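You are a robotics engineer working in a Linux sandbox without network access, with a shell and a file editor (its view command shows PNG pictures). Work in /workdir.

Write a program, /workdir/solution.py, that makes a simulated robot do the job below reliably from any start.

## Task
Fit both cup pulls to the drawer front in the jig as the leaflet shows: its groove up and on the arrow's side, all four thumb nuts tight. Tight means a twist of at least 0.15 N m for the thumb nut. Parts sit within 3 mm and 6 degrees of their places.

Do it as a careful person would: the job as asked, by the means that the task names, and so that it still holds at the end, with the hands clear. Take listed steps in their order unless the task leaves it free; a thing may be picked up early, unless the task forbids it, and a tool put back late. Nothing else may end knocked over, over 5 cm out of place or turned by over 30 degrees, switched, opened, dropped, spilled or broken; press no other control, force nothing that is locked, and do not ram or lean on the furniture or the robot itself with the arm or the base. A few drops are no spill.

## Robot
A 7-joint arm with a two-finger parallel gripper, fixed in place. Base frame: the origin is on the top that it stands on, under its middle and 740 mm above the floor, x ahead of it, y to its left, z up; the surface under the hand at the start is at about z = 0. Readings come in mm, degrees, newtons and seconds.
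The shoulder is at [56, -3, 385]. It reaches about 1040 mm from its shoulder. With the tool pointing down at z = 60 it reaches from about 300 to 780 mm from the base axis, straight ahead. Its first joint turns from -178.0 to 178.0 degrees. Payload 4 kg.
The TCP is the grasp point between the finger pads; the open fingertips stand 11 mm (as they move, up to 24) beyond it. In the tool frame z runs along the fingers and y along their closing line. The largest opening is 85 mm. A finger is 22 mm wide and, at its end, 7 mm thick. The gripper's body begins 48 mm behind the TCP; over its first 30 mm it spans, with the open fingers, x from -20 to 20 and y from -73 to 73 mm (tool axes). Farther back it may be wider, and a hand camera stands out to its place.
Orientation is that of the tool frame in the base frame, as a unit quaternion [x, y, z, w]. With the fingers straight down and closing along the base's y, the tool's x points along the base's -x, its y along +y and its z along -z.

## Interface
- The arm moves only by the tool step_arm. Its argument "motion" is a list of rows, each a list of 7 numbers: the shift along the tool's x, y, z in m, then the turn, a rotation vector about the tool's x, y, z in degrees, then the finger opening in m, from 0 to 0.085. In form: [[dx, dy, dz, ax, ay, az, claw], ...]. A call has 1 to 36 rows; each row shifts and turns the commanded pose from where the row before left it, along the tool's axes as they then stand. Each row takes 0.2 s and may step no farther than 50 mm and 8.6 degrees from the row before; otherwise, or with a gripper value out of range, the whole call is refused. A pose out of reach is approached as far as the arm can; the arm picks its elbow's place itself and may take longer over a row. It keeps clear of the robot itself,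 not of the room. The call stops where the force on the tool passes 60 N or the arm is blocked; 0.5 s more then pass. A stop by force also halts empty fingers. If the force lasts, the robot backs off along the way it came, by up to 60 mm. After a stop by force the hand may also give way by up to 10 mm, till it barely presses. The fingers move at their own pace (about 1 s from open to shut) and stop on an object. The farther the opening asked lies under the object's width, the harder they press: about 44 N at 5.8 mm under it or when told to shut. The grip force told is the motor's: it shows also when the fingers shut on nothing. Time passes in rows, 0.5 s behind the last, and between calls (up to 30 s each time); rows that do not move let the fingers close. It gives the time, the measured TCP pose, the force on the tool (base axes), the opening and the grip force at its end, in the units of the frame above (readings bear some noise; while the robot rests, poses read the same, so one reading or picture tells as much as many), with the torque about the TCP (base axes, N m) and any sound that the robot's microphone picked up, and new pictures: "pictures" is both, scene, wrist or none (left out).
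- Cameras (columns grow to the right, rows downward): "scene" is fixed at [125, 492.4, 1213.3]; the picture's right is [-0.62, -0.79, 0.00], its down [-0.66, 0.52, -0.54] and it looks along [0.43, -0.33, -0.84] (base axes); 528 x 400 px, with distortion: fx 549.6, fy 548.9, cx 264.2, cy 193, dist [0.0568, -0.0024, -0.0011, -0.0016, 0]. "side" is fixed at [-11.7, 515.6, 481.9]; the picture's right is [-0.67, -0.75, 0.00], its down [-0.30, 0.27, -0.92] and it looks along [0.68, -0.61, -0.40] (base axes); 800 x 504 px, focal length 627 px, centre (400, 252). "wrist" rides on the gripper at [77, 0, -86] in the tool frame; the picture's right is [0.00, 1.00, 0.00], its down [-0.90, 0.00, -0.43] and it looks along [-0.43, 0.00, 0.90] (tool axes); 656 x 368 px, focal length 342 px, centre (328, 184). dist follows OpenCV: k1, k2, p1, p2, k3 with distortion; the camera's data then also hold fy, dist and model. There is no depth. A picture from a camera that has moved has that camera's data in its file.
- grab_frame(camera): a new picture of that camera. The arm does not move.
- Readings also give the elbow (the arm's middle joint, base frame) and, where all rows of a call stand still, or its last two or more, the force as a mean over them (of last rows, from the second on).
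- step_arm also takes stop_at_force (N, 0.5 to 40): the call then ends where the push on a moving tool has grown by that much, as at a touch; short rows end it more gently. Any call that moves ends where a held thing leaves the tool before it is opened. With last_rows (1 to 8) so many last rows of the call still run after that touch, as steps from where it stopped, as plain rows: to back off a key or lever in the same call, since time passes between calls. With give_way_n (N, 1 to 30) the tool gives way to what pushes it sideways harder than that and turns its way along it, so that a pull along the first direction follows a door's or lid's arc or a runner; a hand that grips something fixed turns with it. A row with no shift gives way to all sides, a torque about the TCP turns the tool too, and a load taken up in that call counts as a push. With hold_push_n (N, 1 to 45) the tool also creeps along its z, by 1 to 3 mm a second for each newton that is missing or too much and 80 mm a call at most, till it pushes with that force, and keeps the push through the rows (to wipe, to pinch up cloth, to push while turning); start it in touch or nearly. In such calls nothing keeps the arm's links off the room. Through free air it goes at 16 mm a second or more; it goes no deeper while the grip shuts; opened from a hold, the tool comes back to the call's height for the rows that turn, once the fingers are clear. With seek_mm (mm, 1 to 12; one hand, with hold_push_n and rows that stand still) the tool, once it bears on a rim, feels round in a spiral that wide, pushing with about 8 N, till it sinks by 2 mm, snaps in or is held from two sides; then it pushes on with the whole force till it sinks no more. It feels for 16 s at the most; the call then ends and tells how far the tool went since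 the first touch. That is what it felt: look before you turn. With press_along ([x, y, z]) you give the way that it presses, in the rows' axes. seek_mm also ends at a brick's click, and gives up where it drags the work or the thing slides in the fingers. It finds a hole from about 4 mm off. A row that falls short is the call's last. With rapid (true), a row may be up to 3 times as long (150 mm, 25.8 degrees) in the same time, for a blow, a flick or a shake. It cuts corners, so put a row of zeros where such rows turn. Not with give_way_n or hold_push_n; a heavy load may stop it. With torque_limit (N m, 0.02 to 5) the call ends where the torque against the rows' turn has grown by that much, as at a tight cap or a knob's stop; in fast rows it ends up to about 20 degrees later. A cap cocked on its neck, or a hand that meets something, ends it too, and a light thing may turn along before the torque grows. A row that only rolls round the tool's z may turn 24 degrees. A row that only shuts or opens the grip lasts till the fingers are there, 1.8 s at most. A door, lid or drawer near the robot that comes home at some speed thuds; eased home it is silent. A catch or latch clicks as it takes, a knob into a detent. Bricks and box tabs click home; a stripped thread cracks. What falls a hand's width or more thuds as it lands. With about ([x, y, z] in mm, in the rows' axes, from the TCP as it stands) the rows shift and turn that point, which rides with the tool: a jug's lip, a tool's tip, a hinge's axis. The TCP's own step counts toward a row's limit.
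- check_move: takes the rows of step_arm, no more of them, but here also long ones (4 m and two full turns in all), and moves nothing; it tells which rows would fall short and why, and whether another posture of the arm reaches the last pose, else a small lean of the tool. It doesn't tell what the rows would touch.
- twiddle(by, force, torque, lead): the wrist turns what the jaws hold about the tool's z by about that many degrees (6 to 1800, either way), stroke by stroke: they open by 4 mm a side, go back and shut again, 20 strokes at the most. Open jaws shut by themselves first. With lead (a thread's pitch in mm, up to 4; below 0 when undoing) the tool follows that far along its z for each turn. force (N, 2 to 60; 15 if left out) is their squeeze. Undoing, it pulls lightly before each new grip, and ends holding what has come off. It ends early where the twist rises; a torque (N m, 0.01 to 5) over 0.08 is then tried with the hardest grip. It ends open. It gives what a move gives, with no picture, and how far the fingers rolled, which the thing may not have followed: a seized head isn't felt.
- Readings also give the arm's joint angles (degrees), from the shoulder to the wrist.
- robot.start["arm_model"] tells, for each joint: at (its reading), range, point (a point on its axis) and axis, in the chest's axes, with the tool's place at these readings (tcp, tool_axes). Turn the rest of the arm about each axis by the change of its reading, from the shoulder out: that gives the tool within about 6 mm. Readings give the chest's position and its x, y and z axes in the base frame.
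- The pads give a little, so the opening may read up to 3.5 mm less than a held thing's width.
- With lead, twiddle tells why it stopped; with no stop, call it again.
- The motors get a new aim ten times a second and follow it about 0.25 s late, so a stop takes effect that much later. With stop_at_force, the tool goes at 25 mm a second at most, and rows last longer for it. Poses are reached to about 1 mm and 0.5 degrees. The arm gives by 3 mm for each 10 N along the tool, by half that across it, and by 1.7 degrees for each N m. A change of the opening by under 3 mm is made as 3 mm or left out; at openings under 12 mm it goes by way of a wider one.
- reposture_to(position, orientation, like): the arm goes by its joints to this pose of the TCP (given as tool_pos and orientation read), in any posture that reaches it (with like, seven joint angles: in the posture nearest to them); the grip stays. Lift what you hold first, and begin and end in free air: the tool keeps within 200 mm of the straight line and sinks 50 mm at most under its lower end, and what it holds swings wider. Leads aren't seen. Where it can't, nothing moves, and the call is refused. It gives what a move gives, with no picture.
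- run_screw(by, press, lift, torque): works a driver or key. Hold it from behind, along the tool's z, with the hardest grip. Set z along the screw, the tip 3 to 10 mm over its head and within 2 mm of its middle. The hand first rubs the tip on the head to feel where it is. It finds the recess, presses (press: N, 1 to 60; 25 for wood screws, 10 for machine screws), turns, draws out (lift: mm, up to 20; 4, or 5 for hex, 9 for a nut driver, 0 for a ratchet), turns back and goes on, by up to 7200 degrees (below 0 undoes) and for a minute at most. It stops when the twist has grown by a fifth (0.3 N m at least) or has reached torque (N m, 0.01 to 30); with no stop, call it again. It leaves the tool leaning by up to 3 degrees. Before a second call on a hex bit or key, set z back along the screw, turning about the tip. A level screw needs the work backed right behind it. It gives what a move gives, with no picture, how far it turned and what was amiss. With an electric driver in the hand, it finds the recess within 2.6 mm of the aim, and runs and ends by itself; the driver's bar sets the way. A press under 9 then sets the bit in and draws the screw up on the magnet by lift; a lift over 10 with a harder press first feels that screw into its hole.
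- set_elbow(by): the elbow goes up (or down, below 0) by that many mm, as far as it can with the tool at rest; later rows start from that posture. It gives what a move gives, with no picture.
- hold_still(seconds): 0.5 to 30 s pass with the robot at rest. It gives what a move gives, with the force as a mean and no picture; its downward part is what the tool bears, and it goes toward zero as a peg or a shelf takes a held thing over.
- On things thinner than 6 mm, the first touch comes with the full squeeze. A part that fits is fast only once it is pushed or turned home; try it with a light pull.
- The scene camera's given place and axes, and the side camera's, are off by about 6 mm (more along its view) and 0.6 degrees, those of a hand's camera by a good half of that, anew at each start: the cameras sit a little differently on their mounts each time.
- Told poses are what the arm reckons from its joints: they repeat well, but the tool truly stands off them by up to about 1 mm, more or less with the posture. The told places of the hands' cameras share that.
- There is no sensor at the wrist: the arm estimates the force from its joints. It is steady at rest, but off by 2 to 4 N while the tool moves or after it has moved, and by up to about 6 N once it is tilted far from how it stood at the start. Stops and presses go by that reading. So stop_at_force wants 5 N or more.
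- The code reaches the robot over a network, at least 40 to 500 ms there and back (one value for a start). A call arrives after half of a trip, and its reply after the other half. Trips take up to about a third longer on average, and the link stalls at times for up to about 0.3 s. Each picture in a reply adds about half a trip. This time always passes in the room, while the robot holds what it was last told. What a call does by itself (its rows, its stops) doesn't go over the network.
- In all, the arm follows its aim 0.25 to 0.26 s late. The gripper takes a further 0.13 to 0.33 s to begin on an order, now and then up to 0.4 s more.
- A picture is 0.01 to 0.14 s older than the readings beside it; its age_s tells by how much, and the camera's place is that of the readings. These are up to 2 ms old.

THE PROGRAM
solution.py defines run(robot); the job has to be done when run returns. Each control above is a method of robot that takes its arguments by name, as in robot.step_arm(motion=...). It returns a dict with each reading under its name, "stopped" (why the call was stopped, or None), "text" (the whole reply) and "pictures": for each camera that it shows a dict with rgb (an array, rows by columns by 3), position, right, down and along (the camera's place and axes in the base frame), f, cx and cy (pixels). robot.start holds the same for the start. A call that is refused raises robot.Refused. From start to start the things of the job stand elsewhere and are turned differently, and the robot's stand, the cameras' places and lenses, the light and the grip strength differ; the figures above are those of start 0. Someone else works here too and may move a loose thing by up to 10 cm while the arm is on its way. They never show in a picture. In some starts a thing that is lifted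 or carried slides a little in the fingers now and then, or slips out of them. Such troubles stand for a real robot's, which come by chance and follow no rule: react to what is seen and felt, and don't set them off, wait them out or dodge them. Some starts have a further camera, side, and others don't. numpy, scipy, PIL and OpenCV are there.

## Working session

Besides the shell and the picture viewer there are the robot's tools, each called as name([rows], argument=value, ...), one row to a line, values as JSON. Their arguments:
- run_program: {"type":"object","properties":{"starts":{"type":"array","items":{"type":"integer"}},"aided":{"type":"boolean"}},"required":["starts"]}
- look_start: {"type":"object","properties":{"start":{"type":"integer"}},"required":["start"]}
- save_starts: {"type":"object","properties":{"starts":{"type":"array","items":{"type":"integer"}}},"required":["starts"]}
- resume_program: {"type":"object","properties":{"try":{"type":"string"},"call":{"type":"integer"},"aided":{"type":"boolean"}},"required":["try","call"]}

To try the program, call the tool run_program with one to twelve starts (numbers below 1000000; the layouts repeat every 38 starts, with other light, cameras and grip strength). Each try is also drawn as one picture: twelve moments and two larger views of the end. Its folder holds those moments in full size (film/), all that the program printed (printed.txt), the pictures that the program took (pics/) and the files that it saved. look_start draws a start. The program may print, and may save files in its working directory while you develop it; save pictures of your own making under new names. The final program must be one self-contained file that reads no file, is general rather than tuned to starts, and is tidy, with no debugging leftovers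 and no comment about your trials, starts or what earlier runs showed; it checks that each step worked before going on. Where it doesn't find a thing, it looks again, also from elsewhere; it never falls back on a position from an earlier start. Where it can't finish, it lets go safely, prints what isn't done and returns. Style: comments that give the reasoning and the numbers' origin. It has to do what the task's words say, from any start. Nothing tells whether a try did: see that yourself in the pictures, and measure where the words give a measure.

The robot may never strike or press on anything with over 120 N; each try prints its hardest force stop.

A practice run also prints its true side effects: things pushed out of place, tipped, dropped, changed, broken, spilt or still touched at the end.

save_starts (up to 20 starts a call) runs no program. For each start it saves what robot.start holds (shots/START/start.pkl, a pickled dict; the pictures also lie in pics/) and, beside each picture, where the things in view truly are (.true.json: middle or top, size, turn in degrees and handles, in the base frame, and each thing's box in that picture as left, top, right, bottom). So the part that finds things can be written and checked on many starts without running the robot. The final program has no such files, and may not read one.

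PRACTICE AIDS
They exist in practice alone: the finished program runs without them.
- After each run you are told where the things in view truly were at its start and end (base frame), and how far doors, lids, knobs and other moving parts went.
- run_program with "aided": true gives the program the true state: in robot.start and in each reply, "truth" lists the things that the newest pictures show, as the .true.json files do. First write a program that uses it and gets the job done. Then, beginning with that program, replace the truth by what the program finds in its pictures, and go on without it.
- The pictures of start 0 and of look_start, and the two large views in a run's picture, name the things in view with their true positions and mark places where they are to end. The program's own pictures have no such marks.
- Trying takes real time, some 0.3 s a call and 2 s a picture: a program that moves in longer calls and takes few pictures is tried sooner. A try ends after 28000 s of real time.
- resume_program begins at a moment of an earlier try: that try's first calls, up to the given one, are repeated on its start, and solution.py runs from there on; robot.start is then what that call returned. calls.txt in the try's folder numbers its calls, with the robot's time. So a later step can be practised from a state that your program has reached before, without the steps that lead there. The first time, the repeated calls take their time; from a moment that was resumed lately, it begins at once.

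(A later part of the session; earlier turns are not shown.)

```bash
cd /workdir/dev; cat p3_parts.py p4_find.py
```

```text
# ------------------------------------------------------------------ the kit's shapes
# Sizes were measured in calibrated pictures.  The jig's frame lies on the table under its
# middle, with x along it and y towards the arrow.

MAT_Z = 9.0
JIG_BASE_Z = 25.0
RAIL_Z = 17.0                  # the rails under the washers
REST_Z = 38.0                  # the tops of a pull's rest
POCKET_Z = 54.0                # ... and of the jig's blocks
PLATE_Z = 54.5                 # a pull's plate stands a little proud of them
POCKETS = (75.0, -75.0)
STUD_X, STUD_Y, STUD_LENGTH, STUD_RADIUS = 32.0, -6.0, 32.0, 2.5
STUDS = (107.0, 43.0, -43.0, -107.0)
FRONT_WIDTH, FRONT_THICK, HOLE_Y = 58.0, 16.0, -6.0
FRONT_Z = PLATE_Z + FRONT_THICK
STUD_Z = PLATE_Z + STUD_LENGTH
WASHER_WIDTH, WASHER_THICK = 18.0, 3.0
NUT_THICK = 13.0
PITCH = 0.8                    # M5


# The jig has two cradles, each a pair of blocks with a pocket; a pull's rest is a third and a
# fourth.  A cradle's frame lies between the tops of its blocks.
BLOCK_TOP = polygon([(-62, 28), (-62, -28), (-44, -28), (-44, -21.5), (-44, 21.5), (-44, 28)],
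                    0, LIGHT, skip=(3,))
CRADLE_EDGES = np.vstack([BLOCK_TOP, moved(turn(z=180), BLOCK_TOP)])
CRADLE = [box((side * 44, side * 62), (-28, 28), (0,)) for side in (-1, 1)]
JIG_EDGES = np.vstack([moved(shift(x, 0, POCKET_Z), CRADLE_EDGES) for x in POCKETS])
JIG_BASE = box((-160, 160), (-40, 40), (JIG_BASE_Z,))
MAT = box((-360, 360), (-140, 180), (MAT_Z,))

# A pull's frame lies in the middle of its plate's stud side; its cup opens towards +y.
PLATE = np.array([(side * x, y, z) for side in (-1, 1) for z in (-3, 0)
                  for x, y in ((53, 21), (53, -16.5), (48.5, -21))], float)
CUP = np.array([(42 * math.cos(a) * math.cos(b), 20 - 38 * math.sin(b),
                 -3 - 22 * math.sin(a) * math.cos(b))
                for a in np.linspace(0, math.pi, 19) for b in np.linspace(0, 1.5, 6)])


def stud_body(x, y, foot, tip):
    return turned_body(x, y, (STUD_RADIUS, foot), (STUD_RADIUS, tip - 1), (1.7, tip))


PULL_STUDS = [stud_body(x, STUD_Y, 0, STUD_LENGTH) for x in (-STUD_X, STUD_X)]
PULL = np.vstack([PLATE, CUP, *PULL_STUDS])


def pull_edges(eye):
    copper = np.vstack([beside(silhouette(PLATE, eye, COPPER), CUP, eye),
                        beside(silhouette(CUP, eye, COPPER), PLATE, eye)])
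    studs = np.vstack([silhouette(stud, eye, STEEL, 1.5) for stud in PULL_STUDS])
    if eye[2] < 0:
        studs = beside(beside(studs, PLATE, eye), CUP, eye)
    for stud in PULL_STUDS:
        copper = beside(copper, stud, eye)
    return np.vstack([copper, studs])


# The front's frame lies in the middle of its grooved face; the groove is on the +y side.
FRONT = box((-150, 150), (-FRONT_WIDTH / 2, FRONT_WIDTH / 2), (-FRONT_THICK, 0))


def front_edges(eye):
    """The groove and holes, and those edges of the face that hide the side behind them."""
    half = FRONT_WIDTH / 2
    shown = [i for i, out in enumerate((-eye[1] - half, eye[0] - 150, eye[1] - half, -eye[0] - 150))
             if out > -2]
    edges = [polygon([(-150, 18), (150, 18), (150, 23), (-150, 23)], 0, DARK, 4, skip=(1, 3)),
             *(circle(x, HOLE_Y, 0, 3.1, DARK, 20) for x in STUDS)]
    if len(shown) < 4:
        edges.append(polygon([(-150, -half), (150, -half), (150, half), (-150, half)], 0, LIGHT,
                             3, skip=shown))
    return np.vstack(edges)


# A washer's or nut's frame lies in the middle of its top.
WASHER = turned_body(0, 0, (WASHER_WIDTH / 2, -WASHER_THICK), (WASHER_WIDTH / 2, 0))
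# Its side mirrors what it lies on, so only the rims of its top are clear.
WASHER_EDGES = np.vstack([circle(0, 0, 0, WASHER_WIDTH / 2, ANY, 38), circle(0, 0, 0, 3, ANY, 12)])
STUD_OVER_WASHER = stud_body(0, 0, 0, STUD_Z - FRONT_Z - WASHER_THICK)
NUT_HEAD = turned_body(0, 0, (10.2, -9), (10.85, -8.3), (10.85, -0.7), (10.2, 0))
NUT_COLLAR = turned_body(0, 0, (7.0, -NUT_THICK), (7.0, -9))


def nut_edges(eye):
    """The outline of head and collar, the bore in the face that is turned to the eye, and the
    near rim of the collar, which tells its two faces apart."""
    edges = [beside(silhouette(body, eye, ANY, 1.5), other, eye, 0.3)
             for body, other in itertools.permutations((NUT_HEAD, NUT_COLLAR))]
    bore = circle(0, 0, 0, 2.7, DARK, 20)
    if eye[2] > 0.3 * np.linalg.norm(eye):
        edges.append(bore)
    elif eye[2] < -0.3 * np.linalg.norm(eye):
        rim = circle(0, 0, 0, 7.0, LIGHT, 10, math.degrees(math.atan2(-eye[1], eye[0])) - 60, 120)
        edges.append(moved(shift(z=-NUT_THICK) @ turn(x=180), np.vstack([bore, rim])))
    return np.vstack(edges)


def stud_edges(eye):
    """A stud's sides, in a frame at its tip.  Its ends are lost in gleam and dark."""
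    edges = silhouette(stud_body(0, 0, -12, 0), eye, STEEL, 0.8)
    return edges[np.abs(edges[:, 5]) > 0.9]


# ------------------------------------------------------------------ finding things in a picture

def best_matches(layers, origin, scale, pattern, yaws):
    """Turns and slides a pattern (a function of x and y that gives a value for each layer)
    over a plan; gives score, x, y and yaw for each yaw, the best first."""
    reach = np.arange(-170, 170.1, 1 / scale)
    x, y = np.meshgrid(reach, reach)
    pad = len(reach) // 2
    layers = [np.pad(np.float32(layer), pad) for layer in layers]
    found = []
    for yaw in yaws:
        cos, sin = math.cos(math.radians(yaw)), math.sin(math.radians(yaw))
        stencils = pattern(cos * x + sin * y, cos * y - sin * x)
        score = sum(cv2.matchTemplate(layer, np.float32(stencil), cv2.TM_CCORR)
                    for layer, stencil in zip(layers, stencils))
        _, top, _, at = cv2.minMaxLoc(score)
        found.append((top, *(origin + np.array(at) / scale), yaw))
    return sorted(found, reverse=True)


def contrast_of(inside, outside):
    """A stencil that gives the mean inside less the mean outside."""
    return inside / inside.sum() - outside / outside.sum()


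def plan_in_sight(view, z, scale):
    """The plan of all that a picture shows of a level, to 450 mm from the camera."""
    rows, columns = view.free.shape
    corners = np.array([view.on_plane((u, v), z)[:2] for u in (0, columns) for v in (0, rows)])
    corners = np.clip(corners, view.camera[:2, 3] - 450, view.camera[:2, 3] + 450)
    low, high = corners.min(0), corners.max(0)
    return view.plan((low + high) / 2, (high - low) / 2, z, scale)


def find_jig(view):
    """The jig, up to a half turn: four wooden blocks in a row on a grey base."""
    def pattern(x, y):
        blocks = (np.abs(np.abs(np.abs(x) - 75) - 53) < 9) & (np.abs(y) < 28)
        return [contrast_of(blocks, (np.abs(x) < 160) & (np.abs(y) < 42) & ~blocks)]

    colours, valid, origin = plan_in_sight(view, POCKET_Z, 0.4)
    warmth = np.where(valid, np.clip(sum(hues(colours)), 0, 0.9), 0.3)
    fits = [fit_pose([view], JIG_EDGES, flat(x, y, 0, yaw), (5, 5, 8, 0, 0, 3), FAR[1:])
            for _, x, y, yaw in best_matches([warmth], origin, 0.4, pattern, range(-90, 90, 3))[:3]]
    pose, share, count = max(fits, key=lambda found: found[2])
    return pose if share > 0.6 and count > 0.5 * len(JIG_EDGES) else None


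def find_rests(view, z):
    """The cradles whose tops are at this height."""
    def pattern(x, y):
        blocks = (np.abs(np.abs(x) - 53) < 9) & (np.abs(y) < 28)
        return [contrast_of(blocks, (np.abs(np.abs(x) - 60) < 16) & (np.abs(y) < 42) & ~blocks)]

    colours, valid, origin = plan_in_sight(view, z, 0.5)
    # The table is wood too, so only patches under 34 mm wide count.
    wood = cv2.morphologyEx(np.uint8(is_wood(colours) & valid), cv2.MORPH_TOPHAT,
                            np.ones((17, 17), np.uint8))
    rests = []
    for _ in range(5):
        _, x, y, yaw = best_matches([wood], origin, 0.5, pattern, range(-90, 90, 6))[0]
        pose, share, count = fit_pose([view], CRADLE_EDGES, flat(x, y, z, yaw), (4, 4, 0, 0, 0, 3),
                                      FAR)
        if share > 0.5 and count > 0.4 * len(CRADLE_EDGES):
            rests.append(pose)
        for block in CRADLE:
            corners = (carry(pose, block)[:, :2] - origin) * 0.5
            cv2.fillConvexPoly(wood, cv2.convexHull(np.int32(corners)), 0)
    return rests


def arrow_side(views, jig):
    """1 or -1: on which side of the jig's middle the yellow arrow lies; 0 if it isn't seen."""
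    def yellow(side):
        spot = carry(jig, box((-3, 0, 3), side * np.array((20, 23, 26)), (JIG_BASE_Z,)))
        return max(is_brass(colours_at(view, spot)).sum() for view in views) / len(spot)

    return int(yellow(1) > 0.6) - int(yellow(-1) > 0.6)


def colours_at(view, points):
    pixels = view.project(points)
    return view.sample(pixels[None])[0][view.usable(pixels)]


def is_wood(colours):
    red, yellow = hues(colours)
    return (red > 0.15) & (red < 0.45) & (yellow > 0.2)


def is_brass(colours):
    red, yellow = hues(colours)
    return (yellow - red > 0.27) & (yellow > 0.35)


def is_copper(colours):
    return hues(colours)[0] > 0.47


def is_steel(colours):
    red, yellow = hues(colours)
    return (np.abs(red) < 0.17) & (yellow < 0.15)


def find_front(view, levels):
    """The front, groove up: a wooden strip with a dark line and four dark holes."""
    def pattern(x, y):
        face = (np.abs(x) < 150) & (np.abs(y) < 29)
        groove = face & (np.abs(y - 20.5) < 3)
        holes = np.hypot(np.abs(np.abs(x) - 75) - STUD_X, y - HOLE_Y) < 4
        around = (np.abs(x) < 165) & (np.abs(y) < 40) & ~face
        return [contrast_of(groove, face) + 0.6 * contrast_of(holes, face),
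                0.3 * contrast_of(face, around)]

    fits = []
    for z in levels:
        colours, valid, origin = plan_in_sight(view, z, 0.5)
        light = np.log(colours[..., 0] + 10)
        closed = cv2.morphologyEx(light, cv2.MORPH_CLOSE, np.ones((7, 7), np.uint8))
        wood = cv2.medianBlur(np.uint8(sum(hues(colours)) > 0.35), 7) * valid
        layers = [np.minimum(closed - light, 0.7) * wood, wood]
        for _, x, y, yaw in best_matches(layers, origin, 0.5, pattern, range(-180, 180, 2))[:2]:
            fits.append(fit_pose([view], front_edges, flat(x, y, z, yaw), (5, 3, 6, 1, 1, 2)))
    pose, share, count = max(fits, key=lambda found: found[2])
    return [pose] if share > 0.6 and count > 150 else []


def colour_map(view, colour):
    """1 on a colour, -1 off it, and 0 where glare, shadow or a finger leaves it open."""
    votes = np.where(colour(view.smooth), 1.0, -1.0)
    votes[(votes < 0) & view.glaring(view.smooth)] = 0.3
    votes[(votes < 0) & (view.smooth[..., 0] < 25)] = 0
    return np.float32(votes * view.free)


def cover(view, votes, bodies, pose, slide=0):
    """How many pixels of its colour, less those of other colours, a part at this pose would
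    cover, and by how many pixels it was slid for that."""
    hulls = [view.outline(carry(pose, body)) for body in bodies]
    left, top, width, height = cv2.boundingRect(np.vstack(hulls))
    stencil = np.zeros((height, width), np.float32)
    for hull in hulls:
        cv2.fillConvexPoly(stencil, hull - (left, top), 1.0)
    window = cv2.warpAffine(votes, np.float32([[1, 0, slide - left], [0, 1, slide - top]]),
                            (width + 2 * slide, height + 2 * slide))
    _, score, _, at = cv2.minMaxLoc(cv2.matchTemplate(window, stencil, cv2.TM_CCORR))
    return score, np.array(at) - slide


def find_by_colour(view, kind, stances, spread):
    """The parts of a kind that has a colour of its own.  Its outline in each stance is slid over
    each patch of that colour, and the best are fitted to the edges, which tell them apart."""
    votes, parts = colour_map(view, kind.colour), []
    left = votes > 0.5
    length = np.ptp(kind.points[:, 0]) * view.focal / (view.camera[2, 3] - stances[0][2, 3])
    for _ in range(7):
        _, deepest, _, seed = cv2.minMaxLoc(cv2.distanceTransform(np.uint8(left), cv2.DIST_L2, 5))
        if deepest < 2 + 0.045 * length:
            break
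        guesses = []
        for pose in map(np.copy, stances):
            pose[:3, 3] = view.on_plane(seed, pose[2, 3])
            score, slid = cover(view, votes, kind.bodies[:2], pose, round(0.4 * length) + 4)
            pose[:3, 3] = view.on_plane(seed + slid, pose[2, 3])
            guesses.append((score, pose))
        guesses.sort(key=lambda guess: -guess[0])
        pose = kind.fit([view], [pose for _, pose in guesses[:14]], spread)
        taken = np.zeros(left.shape, np.uint8)
        cv2.circle(taken, seed, round(0.25 * length) + 3, 1, -1)
        if pose is not None:
            parts.append(pose)
            cv2.fillConvexPoly(taken, view.outline(carry(pose, np.vstack(kind.bodies[:2]))), 1)
            votes[taken > 0] = -1
        left &= taken == 0
    return parts


def peaks(score, origin, scale, least, spacing):
    score = score.copy()
    while True:
        _, top, _, at = cv2.minMaxLoc(score)
        if top < least:
            return
        yield origin + np.array(at) / scale
        cv2.circle(score, at, round(spacing * scale), 0.0, -1)


def washer_spots(view, z):
    """Where edges of any colours run round a washer's rim and hole at this height."""
    scale = 1.5
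    colours, valid, origin = plan_in_sight(view, z, scale)
    logs = cv2.GaussianBlur(np.log(colours + 10), (0, 0), 1.0)
    along_x, along_y = (cv2.Sobel(logs, -1, dx, 1 - dx) * valid[..., None] for dx in (1, 0))
    score = np.zeros(valid.shape, np.float32)
    for angle in np.arange(8) * math.pi / 8:
        cos, sin = math.cos(angle), math.sin(angle)
        across = np.linalg.norm(cos * along_x + sin * along_y, axis=2)
        along = np.linalg.norm(cos * along_y - sin * along_x, axis=2)
        edge = np.float32(np.clip((across - along) / (across + 0.1), 0, 1))
        for radius, weight in ((9, 0.7), (-9, 0.7), (3, 0.3), (-3, 0.3)):
            move = np.float32([[1, 0, radius * scale * cos], [0, 1, radius * scale * sin]])
            score += weight / 16 * cv2.warpAffine(edge, move, edge.shape[::-1])
    return peaks(score, origin, scale, 0.25, 12)
```

```bash
cd /workdir/dev; cat p5_arm.py p6_kinds.py
```

```text
# ------------------------------------------------------------------ the arm

OPEN = 85.0
# The links' lengths, from the robot's arm model.
SHOULDER = np.array((60.0, 0.0, 385.0))
UPPER_ARM, FOREARM, HAND_LENGTH = 421.0, 314.0, 310.0
# Over the middle of the arm's reach, and higher than the leaflet.
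ABOVE = hand(600, 0, 380, lean=25)


class Setback(Exception):
    """A step went wrong in a way that another try may mend."""


def bearing_of(pose):
    return math.degrees(math.atan2(pose[1, 3], pose[0, 3] - SHOULDER[0]))


def roll_of(pose):
    """How far the hand is rolled from the middle of the last joint's range."""
    x_axis, y_axis = (inverse(hand(0, 0, 0, bearing_of(pose))) @ pose)[:2, :2].T
    return math.degrees(math.atan2(x_axis[1] - y_axis[0], x_axis[0] + y_axis[1]))


def lean_of(pose):
    return 180 - tilt_of(pose)


def reachable(pose):
    """Whether the arm gets there with its elbow up.  The elbow's range lets the wrist be 243 to
    735 mm from the shoulder, and the wrist bends by 117 degrees; a margin is kept to each."""
    wrist = carry(pose, (0, 0, -HAND_LENGTH)) - SHOULDER
    span = np.linalg.norm(wrist)
    if not 260 < span < 724:
        return False
    along = wrist / span
    up = np.array((0, 0, 1)) - along * along[2]
    foot = (span ** 2 + UPPER_ARM ** 2 - FOREARM ** 2) / (2 * span)
    elbow = along * foot + up / np.linalg.norm(up) * math.sqrt(UPPER_ARM ** 2 - foot ** 2)
    bend = math.degrees(math.acos(np.clip((wrist - elbow) @ pose[:3, 2] / FOREARM, -1, 1)))
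    return bend < 100 and abs(roll_of(pose)) < 150


@functools.cache
def hand_points(opening):
    """Points that fill the fingers, the gripper's body, the camera and the wrist."""
    bulk = [box((-22, 22), (-73, 73), (-78, -48)), box((45, 100), (-48, 48), (-110, -72))]
    wrist = turned_body(0, 0, *((48, z) for z in range(-80, -330, -20)))
    return np.vstack([*(filled(corners, 4) for corners in finger_boxes(opening)),
                      *(filled(corners, 8) for corners in bulk), wrist])


class Arm:
    """Takes the hand to poses in the base frame.  Rows are steps from the commanded pose,
    which isn't told, so it is tracked here as aim."""

    def __init__(self, robot):
        self.robot = robot
        self.claw = OPEN
        self.note(robot.start)
        self.aim = self.pose

    def note(self, reply):
        self.reply = reply
        self.pose = tool_pose(reply)
        self.width = reply["grip_width"]
        return reply

    def use(self, control, **arguments):
        """Calls a control that leaves the commanded pose where it ends."""
        try:
            self.note(getattr(self.robot, control)(**arguments))
        except self.robot.Refused as refusal:
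            raise Setback(f"{control} was refused ({refusal})") from None
        self.aim = self.pose
        if control == "twiddle":
            self.claw = min(self.width, OPEN)
        return self.reply

    def rows(self, goals, step, swing):
        rows, at = [], self.aim
        for goal in goals:
            distance, angle = apart(at, goal)
            count = max(1, math.ceil(distance / step), math.ceil(angle / swing))
            for pose in [between(at, goal, (k + 1) / count) for k in range(count)]:
                change = inverse(at) @ pose
                row = [*change[:3, 3] / 1000, *rotvec(change), self.claw / 1000]
                rows.append(([float(value) for value in row], pose))
                at = pose
        return rows

    def move(self, *goals, claw=None, step=40.0, still=0, pictures="none", **options):
        """Goes through the goals, step mm a row; tells whether nothing stopped it."""
        self.claw = self.claw if claw is None else float(np.clip(claw, 0, OPEN))
        goals = goals or (self.aim,)
        rows = self.rows([*goals, *[goals[-1]] * still], step, min(8.0, step))
        while rows:
            batch, rows = rows[:36], rows[36:]
            self.note(self.robot.step_arm(motion=[row for row, _ in batch],
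                                          pictures="none" if rows else pictures, **options))
            self.aim = batch[-1][1]
            # A pose out of reach is approached without a stop.
            if self.reply["stopped"] or max(apart(self.aim, self.pose)) > 6:
                self.aim = self.pose
                return False
        return True

    def rise(self):
        """Goes straight up, out of the way of all on the table, as far as it can."""
        self.move(raised(self.pose, max(ABOVE[2, 3] - self.pose[2, 3], 0)))

    def straighten(self):
        """Goes up and, by its joints, to a posture with the elbow up and each joint in mid
        range."""
        self.rise()
        self.use("reposture_to", position=ABOVE[:3, 3].tolist(), like=[0, 20, 0, 100, 0, 35, 0],
                 orientation=Rotation.from_matrix(ABOVE[:3, :3]).as_quat().tolist())

    def rest(self, trust):
        """Draws the tracked aim towards the pose read in free air.  A stop leaves it up to 2 mm
        off, whereas each reading has a chance part of 0.2 mm, so it goes only part of the way."""
        self.aim = between(self.aim, self.pose, trust)

    def settle(self, goal):
        """Stands finely at a pose.  The motors ignore changes of about a millimetre, so each
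        correction goes by way of a point 4 mm higher."""
        for trust in (0.7, 0.5, 0.4, 0.3):
            if not self.move(raised(goal, 4), goal, still=1):
                return False
            self.rest(trust)
            if beside_by(self.pose, goal) < 0.35 and apart(self.pose, goal)[1] < 0.25:
                break
        return True

    def grip(self, opening):
        self.move(claw=opening, still=1)
        return self.width


# ------------------------------------------------------------------ the kinds of parts

# The tool's pose in the part's frame, the width between the pads, the opening to come with,
# how far back along the tool the way in begins, and how much this grip is disliked.
Grip = namedtuple("Grip", "pose width opening back cost")


class Kind:
    """What the job knows of a kind of part, besides its name, convex bodies, edges and grips.

    distance: from how far it fits well into a picture; least: how many edge samples must agree
    tilt_error: how far a fit may err in tilt
    slide: how far it may shift along and turn about the tool's axes between the flat pads
    home: its y and z in the jig; lead_in: how far above home it first meets its seat
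    short: how far above home it is let go; press: how far past that the hand aims, to feel it
    entered: how far above its aim it may stay and still be let go
    play: how far it may be seen off home along, across, upward, in tilt and in yaw
    drops: rolls about its x at which it may be let go on the mat, each with the roll it keeps
    """
    short, press = 0.0, 4.0
    slide = (2, 0.2, 2, 0.5, 3, 0.3)
    drops = [(0, 0)]

    @property
    def points(self):
        return np.vstack(self.bodies)

    def aspects(self, pose):
        """The poses in which the part is the same to the hand."""
        return [pose]

    def lookalikes(self, pose):
        """The poses that one picture may not tell from this one."""
        return [pose]

    def has_colour(self, view, pose):
        """Whether seven tenths of what is seen within its outline have its colour."""
        votes = colour_map(view, self.colour)
        net, total = (cover(view, v, self.bodies[:2], pose)[0] for v in (votes, np.abs(votes)))
        return net > 0.4 * total

    def fit(self, views, guesses, spread, reaches=FAR[1:]):
        """The pose that agrees best with the pictures, or None if none does well enough."""
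        fits = [fit_pose(views, self.edges, guess, spread, reaches) for guess in guesses]
        for pose, share, count in sorted(fits, key=lambda found: -found[1] * found[2]):
            if (share > 0.55 and count >= self.least * len(views)
                    and all(self.has_colour(view, pose) for view in views)):
                return pose
        return None

    def levelled(self, views, pose):
        """A part that seems level within the fit's error is taken to be so, and fitted anew."""
        if tilt_of(pose) > self.tilt_error:
            return pose
        return fit_pose(views, self.edges, flat(*pose[:3, 3], yaw_of(pose)), (1, 1, 1, 0, 0, 1))[0]


class Pull(Kind):
    name, bodies = "pull", [PLATE, CUP, *PULL_STUDS]
    edges, colour = map(staticmethod, (pull_edges, is_copper))
    distance, least, tilt_error = 235.0, 40, 2.0
    home, lead_in, entered = (0.0, PLATE_Z), 3.0, 1.5
    # Its pocket leaves it 1 mm along and 0.5 mm across; on the rim it would tilt by 1.6 degrees.
    play = (2.0, 1.3, 1.8, 1.5, 1.2)
    # Loose it lies on its dome, on its back and studs, on its lip, or on its studs.
    rolls = (25, 48, 113, -90, -126)
    drops = [(25, 25), (48, 48), (0, 25), (-25, 25), (113, 113), (-90, -90)]

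    def __init__(self):
        self.grips = []
        # By the plate's long edges, near the fingertips so that the palm clears the studs.
        for yaw, lean in itertools.product((0, 180), range(-35, 36, 5)):
            for along, inset, cost in ((0, 9, 0), (0, 16, 15), (-18, 16, 30), (18, 16, 30)):
                if (inset == 9 or abs(lean) <= 20) and (along == 0 or abs(lean) <= 10):
                    pose = hand(along, 0, -1.5, yaw, lean) @ shift(z=-inset)
                    self.grips.append(Grip(pose, 42, 56, 40, cost))
        # By both studs from outside, with the fingers' lowest corner a little over the plate.
        for yaw, lean, aside, (over, past, cost) in itertools.product(
                (-90, 90), range(-90, 91, 10), (0, -6, 6), ((3, 12, 40), (3, 4, 50), (12, 8, 55))):
            sin, cos = abs(math.sin(math.radians(lean))), math.cos(math.radians(lean))
            height = over + (11 + abs(aside)) * sin + past * cos
            if height < STUD_LENGTH - 4:
                pose = hand(0, STUD_Y, height, yaw, lean) @ shift(aside, 0, past - tip_length(69))
                self.grips.append(Grip(pose, 69, 81, 35, cost + 2 * abs(aside)))

    def find(self, view, level):
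        stances = [shift(z=level + REST_Z), shift(z=level + PLATE_Z),
                   *(resting(turn(x=roll), PULL, level + MAT_Z) for roll in self.rolls)]
        stances = [turn(z=yaw) @ pose for pose in stances for yaw in range(0, 360, 10)]
        return find_by_colour(view, self, stances, (4, 4, 4, 10, 5, 5))


class Front(Kind):
    name, bodies, edges = "drawer front", [FRONT], staticmethod(front_edges)
    distance, least, tilt_error = 330.0, 50, 1.5
    home, lead_in, entered = (STUD_Y - HOLE_Y, FRONT_Z), STUD_LENGTH, 3.0
    # It only comes that low with all four studs through it.
    play = (10.0, 10.0, 2.5, 2.5, 4.0)
    # Across its width, with the fingertips 1 mm short of its painted face.
    grips = [Grip(hand(along, 0, 4, yaw, lean), FRONT_WIDTH, 74, 30, abs(along))
             for along in (0, -20, 20) for yaw in (0, 180) for lean in (0, -12, 12, -24, 24)]

    def has_colour(self, view, pose):
        """The table and the jig are wood as well; its groove and holes are proof enough."""
        return True

    def find(self, view, level):
        return find_front(view, (level + 30, level + 75))


class Disc(Kind):
    """A round part.  It is taken across its rim: the hand leans off its axis, the fingertips
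    reach to a depth past the rim's middle, and the pads may stand aside of it.  Each depth has
    a cost, since a part that is nipped by the very tips tilts out of them."""
    distance, least, tilt_error = 190.0, 20, 6.0
    slide = (0.3, 0.1, 2, 0.2, 2, 0.2)

    def __init__(self):
        self.width, self.grips = round(np.ptp(self.points[:, 0])), []
        for lean, flip, aside, (depth, cost) in itertools.product(
                self.leans, (0, 180), (0, -4, 4, -7, 7), self.depths.items()):
            pose = (hand(0, 0, -self.rim / 2, -90, lean) @ turn(z=flip)
                    @ shift(aside, 0, depth - tip_length(self.width)))
            self.grips.append(Grip(pose, self.width, self.width + 9, depth + self.rim / 2 + 12,
                                   cost + 5 * abs(aside) + min(lean, 30)))

    def aspects(self, pose):
        """All round its axis, from where its x is level."""
        level = -math.degrees(math.atan2(pose[2, 0], pose[2, 1])) if tilt_of(pose) else 0.0
        return [pose @ turn(z=level + yaw) for yaw in range(0, 360, 15)]


class Washer(Disc):
    name, bodies, edges = "washer", [WASHER], WASHER_EDGES
    rim, depths, leans = WASHER_THICK, {4.0: 0, 2.7: 15, 1.4: 120}, (0, 10, 20, 30)
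    home, lead_in, entered = (STUD_Y, FRONT_Z + WASHER_THICK), STUD_Z - FRONT_Z, 8.0
    # The fingertips reach below it, so it falls the last bit, guided by the stud.
    short, press = 4.5, 0.0
    # Beside its stud it would be 11 mm off.
    play = (7.0, 7.0, 3.5, 15.0, 360.0)

    def has_colour(self, view, pose):
        colours = colours_at(view, carry(pose, circle(0, 0, 0, 6.0, ANY)[:, :3]))
        return np.sum(is_steel(colours) | view.glaring(colours)) > 0.7 * len(colours)

    def find(self, view, level):
        found = []
        for z in level + WASHER_THICK + np.array((RAIL_Z, MAT_Z - 4, FRONT_Z)):
            for spot in washer_spots(view, z):
                pose = self.fit([view], [flat(*spot, z)], (3, 3, 6, 0, 0, 0), NEAR[1:])
                if pose is not None and not any(view.in_line(pose, other) for other in found):
                    found.append(pose)
        return found


class Nut(Disc):
    name, bodies = "thumb nut", [NUT_HEAD, NUT_COLLAR]
    edges, colour = map(staticmethod, (nut_edges, is_brass))
    rim, depths, leans = 9.0, {5.5: 0, 2.5: 15, 0.5: 60}, (0, 10, 20, *range(30, 181, 15))
    home, lead_in = (STUD_Y, FRONT_Z + WASHER_THICK + NUT_THICK), STUD_Z - FRONT_Z - WASHER_THICK
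    # Its bore takes 7.5 mm of the stud before the thread begins.  Once 3 mm down it stays
    # there, for it might lift all with it.
    short, entered = lead_in - 7.5, 4.5
    play = (9.0, 9.0, 9.5, 10.0, 360.0)
    # It rights itself from up to 30 degrees, and keeps on its side from 72 to 116.
    drops = [(0, 0), (20, 0), (90, 90), (105, 90)]

    def lookalikes(self, pose):
        """Its head is the same either way up, and the bore in the collar mimics a tilt."""
        head = pose @ shift(z=-self.rim / 2)
        return [stance @ turn(x=roll) @ shift(z=self.rim / 2)
                for stance in (head, shift(*head[:3, 3])) for roll in (0, 180)]

    def find(self, view, level):
        tilts = [turn(), turn(x=180), *(turn(z=yaw) @ turn(x=roll) for roll in (45, 90, 135)
                                        for yaw in range(0, 360, 30))]
        stances = [resting(pose, self.points, level + floor)
                   for floor in (MAT_Z, FRONT_Z + WASHER_THICK) for pose in tilts]
        return find_by_colour(view, self, stances, (3, 3, 4, 12, 12, 0))


PULLS, FRONTS, WASHERS, NUTS = KINDS = Pull(), Front(), Washer(), Nut()


class Place(namedtuple("Place", "kind x")):
    """Where along the jig a part belongs."""

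    def pose(self, jig):
        return jig @ shift(self.x, *self.kind.home)

    def __str__(self):
        return f"the {self.kind.name} at {self.x:+.0f} mm along the jig"


# In the leaflet's order.
PLACES = [*(Place(PULLS, x) for x in POCKETS), FRONT_PLACE := Place(FRONTS, 0.0),
          *(Place(WASHERS, x) for x in STUDS), *(Place(NUTS, x) for x in STUDS)]


class Room:
    """A height map of what stands on the table, in cells of 2 mm."""
    CORNER, CELL, SIZE = np.array((0.0, -600.0)), 2.0, 600

    def __init__(self, jig):
        self.jig = jig
        self.places = np.stack(np.meshgrid(*self.CORNER[:, None]
                                           + self.CELL * np.arange(self.SIZE)), -1)
        # The leaflet stands at least 50 mm off a long edge of the mat and leans away from it.
        across = (self.places - jig[:2, 3]) @ jig[:2, 1] - MAT[:, 1].mean()
        self.height = np.float32(jig[2, 3] + np.clip(2 * (np.abs(across) - 210), 0, 270))
        self.grown = {}
        self.add(jig, [MAT, JIG_BASE])
        for x in POCKETS:
            self.add(jig @ shift(x, 0, POCKET_Z), CRADLE)

    def cells(self, points):
        cells = np.round((points[..., :2] - self.CORNER) / self.CELL)
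        return np.clip(cells, 0, self.SIZE - 1).astype(np.int32)

    def cover(self, where, top):
        self.height[where] = np.maximum(self.height[where], top)
        self.grown = {}

    def footprint(self, points):
        mask = np.zeros(self.height.shape, np.uint8)
        return cv2.fillConvexPoly(mask, cv2.convexHull(self.cells(points)), 1) > 0

    def add(self, pose, bodies):
        for body in bodies:
            points = carry(pose, body)
            self.cover(self.footprint(points), points[:, 2].max())

    def add_rails(self, views, part):
        """Takes all on the mat that is coloured in every view, but for the part, as a rail."""
        top = self.jig[2, 3] + RAIL_Z
        where = self.footprint(carry(self.jig, MAT * (0.97, 0.93, 1)))
        points = np.column_stack([self.places[where], np.full(where.sum(), top)])
        rail = np.ones(len(points), bool)
        for view in views:
            view.hide(part, 1)
            pixels = view.project(points)
            rail &= view.usable(pixels)
            columns, rows = np.round(pixels[rail]).astype(int).T
            rail[rail] = sum(hues(view.smooth[rows, columns])) > 0.35
        where[where] = rail
        self.cover(where, top)

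    def gap(self, points, margin):
        """How far the points are above all that lies within the margin beside them."""
        if margin not in self.grown:
            size = 2 * round(margin / self.CELL) + 1
            disc = cv2.getStructuringElement(cv2.MORPH_ELLIPSE, (size, size))
            self.grown[margin] = cv2.dilate(self.height, disc)
        columns, rows = self.cells(points).T
        return np.min(points[:, 2] - self.grown[margin][rows, columns])

    def hidden(self, pose, eye):
        """The share of a ring of 9 mm round a spot that the eye can't see."""
        ring = circle(*pose[:3, 3], 9, ANY, 8)[:, :3]
        sights = ring + np.linspace(0.04, 0.5, 40)[:, None, None] * (eye - ring)
        columns, rows = np.moveaxis(self.cells(sights), -1, 0)
        return np.mean((sights[..., 2] < self.height[rows, columns]).any(0))

    def strain(self, part, grip, margins=()):
        """What it costs to have the hand at a part with this grip; infinite if it can't be.
        Each margin that the hand doesn't keep adds to it."""
        tool = part @ grip.pose
        if lean_of(tool) > 50 or not reachable(tool):
            return math.inf
        way_in = [tool @ shift(z=-grip.back * share) for share in (0, 0.3, 0.6, 1)]
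        if not reachable(way_in[-1]) or not reachable(raised(tool, 70)):
            return math.inf
        points = np.vstack([carry(tool, hand_points(grip.width)),
                            *(carry(pose, hand_points(grip.opening)) for pose in way_in)])
        # A touch of about 1 mm is within what the map can tell, and the way in is guarded.
        if self.gap(points, 0) < -1.5:
            return math.inf
        tight = 5 * (self.gap(points, 2) < -0.7) + sum(self.gap(points, m) < -1 for m in margins)
        return lean_of(tool) + 0.15 * abs(roll_of(tool)) + 12 * tight

    def spare_poses(self, kind):
        """Poses on the free strip of the mat in which a part may be let go, each with the pose
        that it then takes."""
        floor, points = self.jig[2, 3] + MAT_Z, filled(kind.points, 8) * (1, 1, 0)
        for x, yaw in itertools.product((-110, 0, 110), range(0, 360, 45)):
            spot = self.jig @ flat(x, 112, MAT_Z, yaw)
            if self.gap(carry(spot, points), 20) > -5:
                for let_go, lying in kind.drops:
                    yield (resting(spot @ turn(x=let_go), kind.points, floor + 3),
                           resting(spot @ turn(x=lying), kind.points, floor))

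    def best_end(self, grip, ends):
        """Of poses that each have a cost, the cheapest to be at with a grip, and its full cost."""
        return min(((cost + self.strain(end, grip), end) for cost, end in ends),
                   key=lambda way: way[0], default=(math.inf, None))

    def best_way(self, kind, pose, ends):
        """The least strained way to take a part and bring it to one of the ends: the part's
        aspect, the grip and the end."""
        takes = [(grip.cost + lean, part, grip) for part in kind.aspects(pose)
                 for grip in kind.grips if (lean := lean_of(part @ grip.pose)) <= 50]
        least, way, onward = math.inf, None, {}
        for floor, part, grip in sorted(takes, key=lambda take: take[0]):
            if floor >= least:
                break
            cost = grip.cost + self.strain(part, grip, (4, 8))
            if cost < least:
                if id(grip) not in onward:
                    onward[id(grip)] = self.best_end(grip, ends)
                rest, end = onward[id(grip)]
                if cost + rest < least:
                    least, way = cost + rest, (part, grip, end)
        return way

    def plan(self, kind, pose, home):
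        """The first move of the shortest way home, and whether it is the last.  A part that
        lies askew or in a corner is laid on the mat in better stances, to be taken anew."""
        ends = [(0, end) for end in kind.aspects(home)]
        for regrips in range(3):
            if regrips:
                onward = [(grip.cost + self.best_end(grip, ends)[0], grip) for grip in kind.grips]
                onward = [(cost, grip) for cost, grip in onward if cost < math.inf]
                ends = [(min((cost + self.strain(lying, grip) for cost, grip in onward),
                             default=math.inf) + apart(let_go, lying)[1], let_go)
                        for let_go, lying in self.spare_poses(kind)]
                ends = [(cost, end) for cost, end in ends if cost < math.inf]
            if way := self.best_way(kind, pose, ends):
                return *way, not regrips
        return None
```

```bash
cd /workdir/dev; cat p7_bench.py
```

```text
# ------------------------------------------------------------------ looking and getting about

# A part in the hand: its kind, the grip, and the tool's pose in its frame.
Held = namedtuple("Held", "kind grip tool")

# Spots in the jig's frame for the camera to sweep: along the mat, then round about it.
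ALONG_MAT = [(x, 20, MAT_Z) for x in (265, 90, -90, -265)]
ROUND_ABOUT = [(x, y, MAT_Z) for y, xs in ((-110, (-350, -180, 0, 180, 350)),
                                           (130, (350, 180, 0, -180, -350))) for x in xs]


class Bench:
    """Knows where the kit's things are, keeps that up to date and takes the hand round them."""

    def __init__(self, robot):
        self.arm = Arm(robot)
        self.mount, self.balance = NOMINAL_MOUNT, np.ones(3)
        self.jig, self.held, self.rests = None, None, []
        self.loose = {kind: [] for kind in KINDS}
        self.fitted = {}
        self.misses = []       # where a part was sought or reached for in vain

    def room(self, without=None):
        room = Room(self.jig)
        for rest in self.rests:
            room.add(rest, CRADLE)
        for kind, pose in [*((place.kind, pose) for place, pose in self.fitted.items()),
                           *((kind, pose) for kind in KINDS for pose in self.loose[kind])]:
            if pose is not without:
                room.add(pose, kind.bodies)
        return room

    def move(self, *goals, **options):
        """A move through free air, which nothing should stop."""
        if not self.arm.move(*goals, **options):
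            raise Setback(f"a move fell short ({self.arm.reply['stopped'] or 'out of reach'})")

    def look(self, *goals, **options):
        """A picture at the end of a move, once the arm has come to rest."""
        self.move(*goals, still=2, pictures="wrist", **options)
        self.arm.rest(0.5)
        return View(self.arm.reply, self.mount, self.balance)

    def go(self, goal, claw=None):
        """Goes to a pose, no higher than clears all that is known, and looks from there."""
        arm, room = self.arm, self.room()
        # An elbow that has swung far out stays there, and the last joint then runs out of range.
        if abs(arm.reply["joint angles"][2]) > 45:
            arm.straighten()
        # Halfway the hand has the mean roll, so it never turns through the last joint's end.
        half = (roll_of(goal) - roll_of(arm.aim)) / 2
        middle = between(arm.aim @ turn(z=half), goal @ turn(z=-half), 0.5)
        distance, angle = apart(arm.aim, middle)
        shares = np.linspace(0, 1, 2 + int(max(distance / 22, angle / 7)))
        way = [*(between(arm.aim, middle, share) for share in shares[:-1]),
               *(between(middle, goal, share) for share in shares)]
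        points, clear = np.vstack([hand_points(round(arm.width)), hand_points(OPEN)]), 25
        if self.held:
            load = carry(inverse(self.held.tool), filled(self.held.kind.points, 6))
            points, clear = np.vstack([hand_points(self.held.grip.width), load]), 14
        least = np.array([pose[2, 3] + clear - room.gap(carry(pose, points), 14) for pose in way])
        least[[0, -1]] = np.maximum(least[[0, -1]], (arm.aim[2, 3], goal[2, 3]))
        # It climbs and sinks by 45 degrees at most, since the arm cuts sharper corners.
        along = np.array([beside_by(pose, goal) for pose in way])
        heights = np.max(least - np.abs(along - along[:, None]), 1)
        heights = np.maximum(heights, min(arm.aim[2, 3], goal[2, 3]))
        way = [raised(pose, z - pose[2, 3]) for pose, z in zip(way, heights)]
        if heights[0] > arm.aim[2, 3] + 1:
            self.move(way[0], step=25)
        return self.look(*way[1:], way[-1], goal, claw=claw, step=32)

    def viewpoints(self, pose, distance, asides):
        """Tool poses within reach that look at a spot, each with a cost: the hand should be
        upright, at that distance, and as far aside as first asked."""
        for further, lean, (rank, aside) in itertools.product((0, 30, 70, 130), range(-30, 56, 5),
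                                                              enumerate(asides)):
            far, tool = distance + further, hand(0, 0, 0, bearing_of(pose), lean)
            # A little above the picture's middle, which keeps the spot clear of the fingers.
            spot = carry(tool @ self.mount, (aside * far, -0.1 * far, far))
            tool = shift(*pose[:3, 3] - spot) @ tool
            if reachable(tool):
                yield abs(lean) + further + 20 * rank, tool

    def look_from(self, viewpoints):
        room = self.room()
        for _, tool in sorted(viewpoints, key=lambda viewpoint: viewpoint[0]):
            if room.gap(carry(tool, hand_points(OPEN)), 14) > 26:
                return self.go(tool, OPEN)
        return None

    def look_at(self, pose, distance):
        return self.look_from(self.viewpoints(pose, distance, [0]))

    def look_closely(self, part, distance, earlier):
        """Looks at a part past all that may hide it, and 36 degrees off the earlier views."""
        room, viewpoints = self.room(without=part), []
        for cost, tool in self.viewpoints(part, distance, (-0.35, 0.35, 0)):
            eye = (tool @ self.mount)[:3, 3]
            for view in earlier:
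                parallax = np.linalg.norm(eye - view.camera[:3, 3]) / distance
                cost += 2 * max(36 - math.degrees(parallax), 0)
            viewpoints.append((cost + 150 * max(room.hidden(part, eye) - 0.25, 0), tool))
        return self.look_from(viewpoints)

    def overlook(self):
        """Pictures from high above the leaflet: over the middle of the arm's reach, then round
        about it."""
        self.arm.straighten()
        for x, y in ((0, 0), (80, 130), (80, -130), (-70, -200), (-70, 200), (180, 0)):
            yield self.look(shift(x, y) @ ABOVE, claw=OPEN)

    def find_jig(self):
        for view in self.overlook():
            self.jig = find_jig(view)
            if self.jig is not None:
                return view
        raise Setback("the jig isn't to be seen")

    def shift_jig(self, old, new):
        """The jig stands loose.  If it is seen to have shifted by more than a fit may err, all
        that is in it has gone along."""
        if beside_by(new, old) > 1.5 or apart(new, old)[1] > 0.7:
            change = flat(*new[:2, 3], 0, yaw_of(new)) @ inverse(flat(*old[:2, 3], 0, yaw_of(old)))
            self.jig = change @ self.jig
            self.fitted = {place: change @ pose for place, pose in self.fitted.items()}

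    def follow_jig(self):
        """Looks whether the jig is still in its place, and else seeks it from above."""
        front = self.fitted.get(FRONT_PLACE)
        old, edges = (self.jig, JIG_EDGES) if front is None else (front, front_edges)

        def guesses():
            yield old
            for view in self.overlook():
                for pose in [find_jig(view)] if front is None else find_front(view, [FRONT_Z]):
                    if pose is not None:
                        yield (shift(*(pose - old)[:2, 3]) @ old
                               @ turn(z=wrap(yaw_of(pose) - yaw_of(old), 180)))

        for guess in guesses():
            views = [view for x in (-100, 100) if (view := self.look_at(guess @ shift(x), 230))]
            for view, (place, pose) in itertools.product(views, self.fitted.items()):
                if front is None or isinstance(place.kind, Disc):
                    view.hide(carry(guess @ inverse(old) @ pose, place.kind.points), 1)
            new, share, _ = fit_pose(views, edges, guess, (4, 4, 0, 0, 0, 1.5), FAR)
            if share > 0.55:
                return self.shift_jig(old, new)

    def calibrate(self, first):
        """The camera sits some mm off its told place, more than the parts' play.  Its true
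        mount and the jig's pose are fitted together to the jig's blocks, seen from seven poses."""
        x, y, z = self.jig[:3, 3]
        tools = [hand(x, y, z + 200), *(hand(x, y, z + 150, yaw) for yaw in (-90, 0, 90)),
                 *(hand(x + by, y, z + 125, lean=35) for by in (-75, 75))]
        replies = []
        for tool in filter(reachable, tools):
            self.look(tool)
            replies.append(self.arm.reply)
        views = [first, *(View(reply, margin=8) for reply in replies)]

        def mount(values):
            return frame(values[:3]) @ NOMINAL_MOUNT @ frame(turn=values[3:6])

        def jig(values):
            return self.jig @ frame(values[6:9], values[9:])

        def placer(view):
            return lambda values: inverse(view.tool @ mount(values)) @ jig(values)

        values, support = fit([(view, JIG_EDGES, placer(view)) for view in views],
                              (3, 3, 5, 0.5, 0.5, 0.5, 4, 4, 6, 0.03, 0.03, 1), (18, 14, *FAR))
        in_sight, agree = np.sum(support, 0)
        if agree < 0.6 * in_sight or len(views) < 5:
            raise Setback("the pictures of the jig don't agree")
        self.mount, self.jig = mount(values), jig(values)
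        # The mat beside the jig is grey, which gives the white balance.
        beside_jig = carry(self.jig, box([side * x for side in (-1, 1) for x in range(170, 200, 5)],
                                         range(-30, 31, 5), (MAT_Z,)))
        grey = np.median(np.vstack([colours_at(view, beside_jig) for view in views]), 0)
        self.balance = grey.mean() / grey
        side = arrow_side([View(reply, self.mount, self.balance) for reply in replies], self.jig)
        if not side:
            raise Setback("the jig's arrow isn't to be seen")
        self.jig = self.jig @ turn(z=90 - 90 * side)

    def scan(self, kind, view):
        """Brings the list of a kind's loose parts up to date with a picture."""
        if view is None:
            return []
        for place, pose in self.fitted.items():
            if place.kind is kind:
                view.hide(carry(pose, kind.points))
        found = kind.find(view, self.jig[2, 3])
        self.loose[kind] = found + [pose for pose in self.loose[kind] if not view.shows(pose)
                                    and all(beside_by(pose, other) > 15 for other in found)]
        if kind is PULLS:
            # The jig's own cradles look the same, only higher.
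            known = [*self.rests, *(self.jig @ shift(x) for x in (*POCKETS, 0))]
            self.rests += [rest for rest in find_rests(view, self.jig[2, 3] + REST_Z)
                           if all(beside_by(rest, other) > 70 for other in known)]
        return found

    def survey(self):
        self.calibrate(self.find_jig())
        for spot in ALONG_MAT:
            view = self.look_at(self.jig @ shift(*spot), 310)
            for kind in KINDS:
                self.scan(kind, view)

    def hints(self, kind, near):
        """Where loose parts may lie: where they were last seen, the near and level ones first,
        and then wherever one turns up as the camera sweeps the table."""
        def bother(pose):
            return beside_by(pose, near) * (1 + tilt_of(pose) / 90 + 5 * self.misses_at(pose))

        tried = []
        for spot in (None, *ALONG_MAT, *ROUND_ABOUT):
            if spot:
                self.scan(kind, self.look_at(self.jig @ shift(*spot), 270))
            while untried := [pose for pose in self.loose[kind]
                              if all(beside_by(pose, other) > 8 for other in tried)]:
                tried.append(min(untried, key=bother))
                yield tried[-1]

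    def measure(self, kind, hint):
        """The pose of the loose part near a hint, and the two views that it was fitted to.  If
        a pair of views doesn't show it, a further one is taken from elsewhere."""
        views, guesses = [], [hint, raised(hint, -5)]
        for farther in (1.0, 1.0, 1.2, 0.9):
            view = self.look_closely(hint, farther * kind.distance, views)
            if view is None:
                break
            views.append(view)
            near = [pose for pose in self.scan(kind, view) if beside_by(pose, hint) < 40]
            if near:
                # One view tells the line of sight well, but hardly the height.
                hint = min(near, key=lambda pose: beside_by(pose, hint))
                guesses += [view.along_sight(hint, rise) for rise in (0, -6, 6, -12, 12)]
            if len(views) > 1:
                likely = [pose for guess in guesses for pose in kind.lookalikes(guess)]
                pose = kind.fit(views[-2:], likely, (3, 3, 4, 5, 5, 3))
                if pose is not None:
                    self.forget(kind, pose)
                    self.loose[kind].append(pose)
                    return pose, views[-2:]
        self.forget(kind, hint)
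        self.misses.append(hint)
        return None, []

    def misses_at(self, pose):
        return sum(beside_by(pose, miss) < 6 for miss in self.misses)

    def forget(self, kind, pose):
        self.loose[kind] = [other for other in self.loose[kind] if beside_by(other, pose) > 12]

    def sits(self, place, pose, views):
        """Whether a part is at its place.  A pull's play is so small that it is compared with
        the jig's blocks in the same pictures."""
        jig = self.jig
        if place.kind is PULLS and beside_by(pose, place.pose(jig)) < 8:
            for view in views:
                view.hide(carry(pose, PULL), 1)
            seen, share, _ = fit_pose(views, JIG_EDGES, jig, (2, 2, 1, 0.2, 0.2, 0.5), FAR)
            if share > 0.55:
                self.shift_jig(jig, seen)
                jig = seen
        off = inverse(place.pose(jig)) @ pose
        misses = (abs(off[0, 3]), abs(off[1, 3]), off[2, 3], tilt_of(off), abs(yaw_of(off)))
        return off[2, 3] > -5 and all(np.less(misses, place.kind.play))

    def doubt(self, place):
        """Has a fitted part measured anew."""
        if place in self.fitted:
            self.loose[place.kind].append(self.fitted.pop(place))
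```

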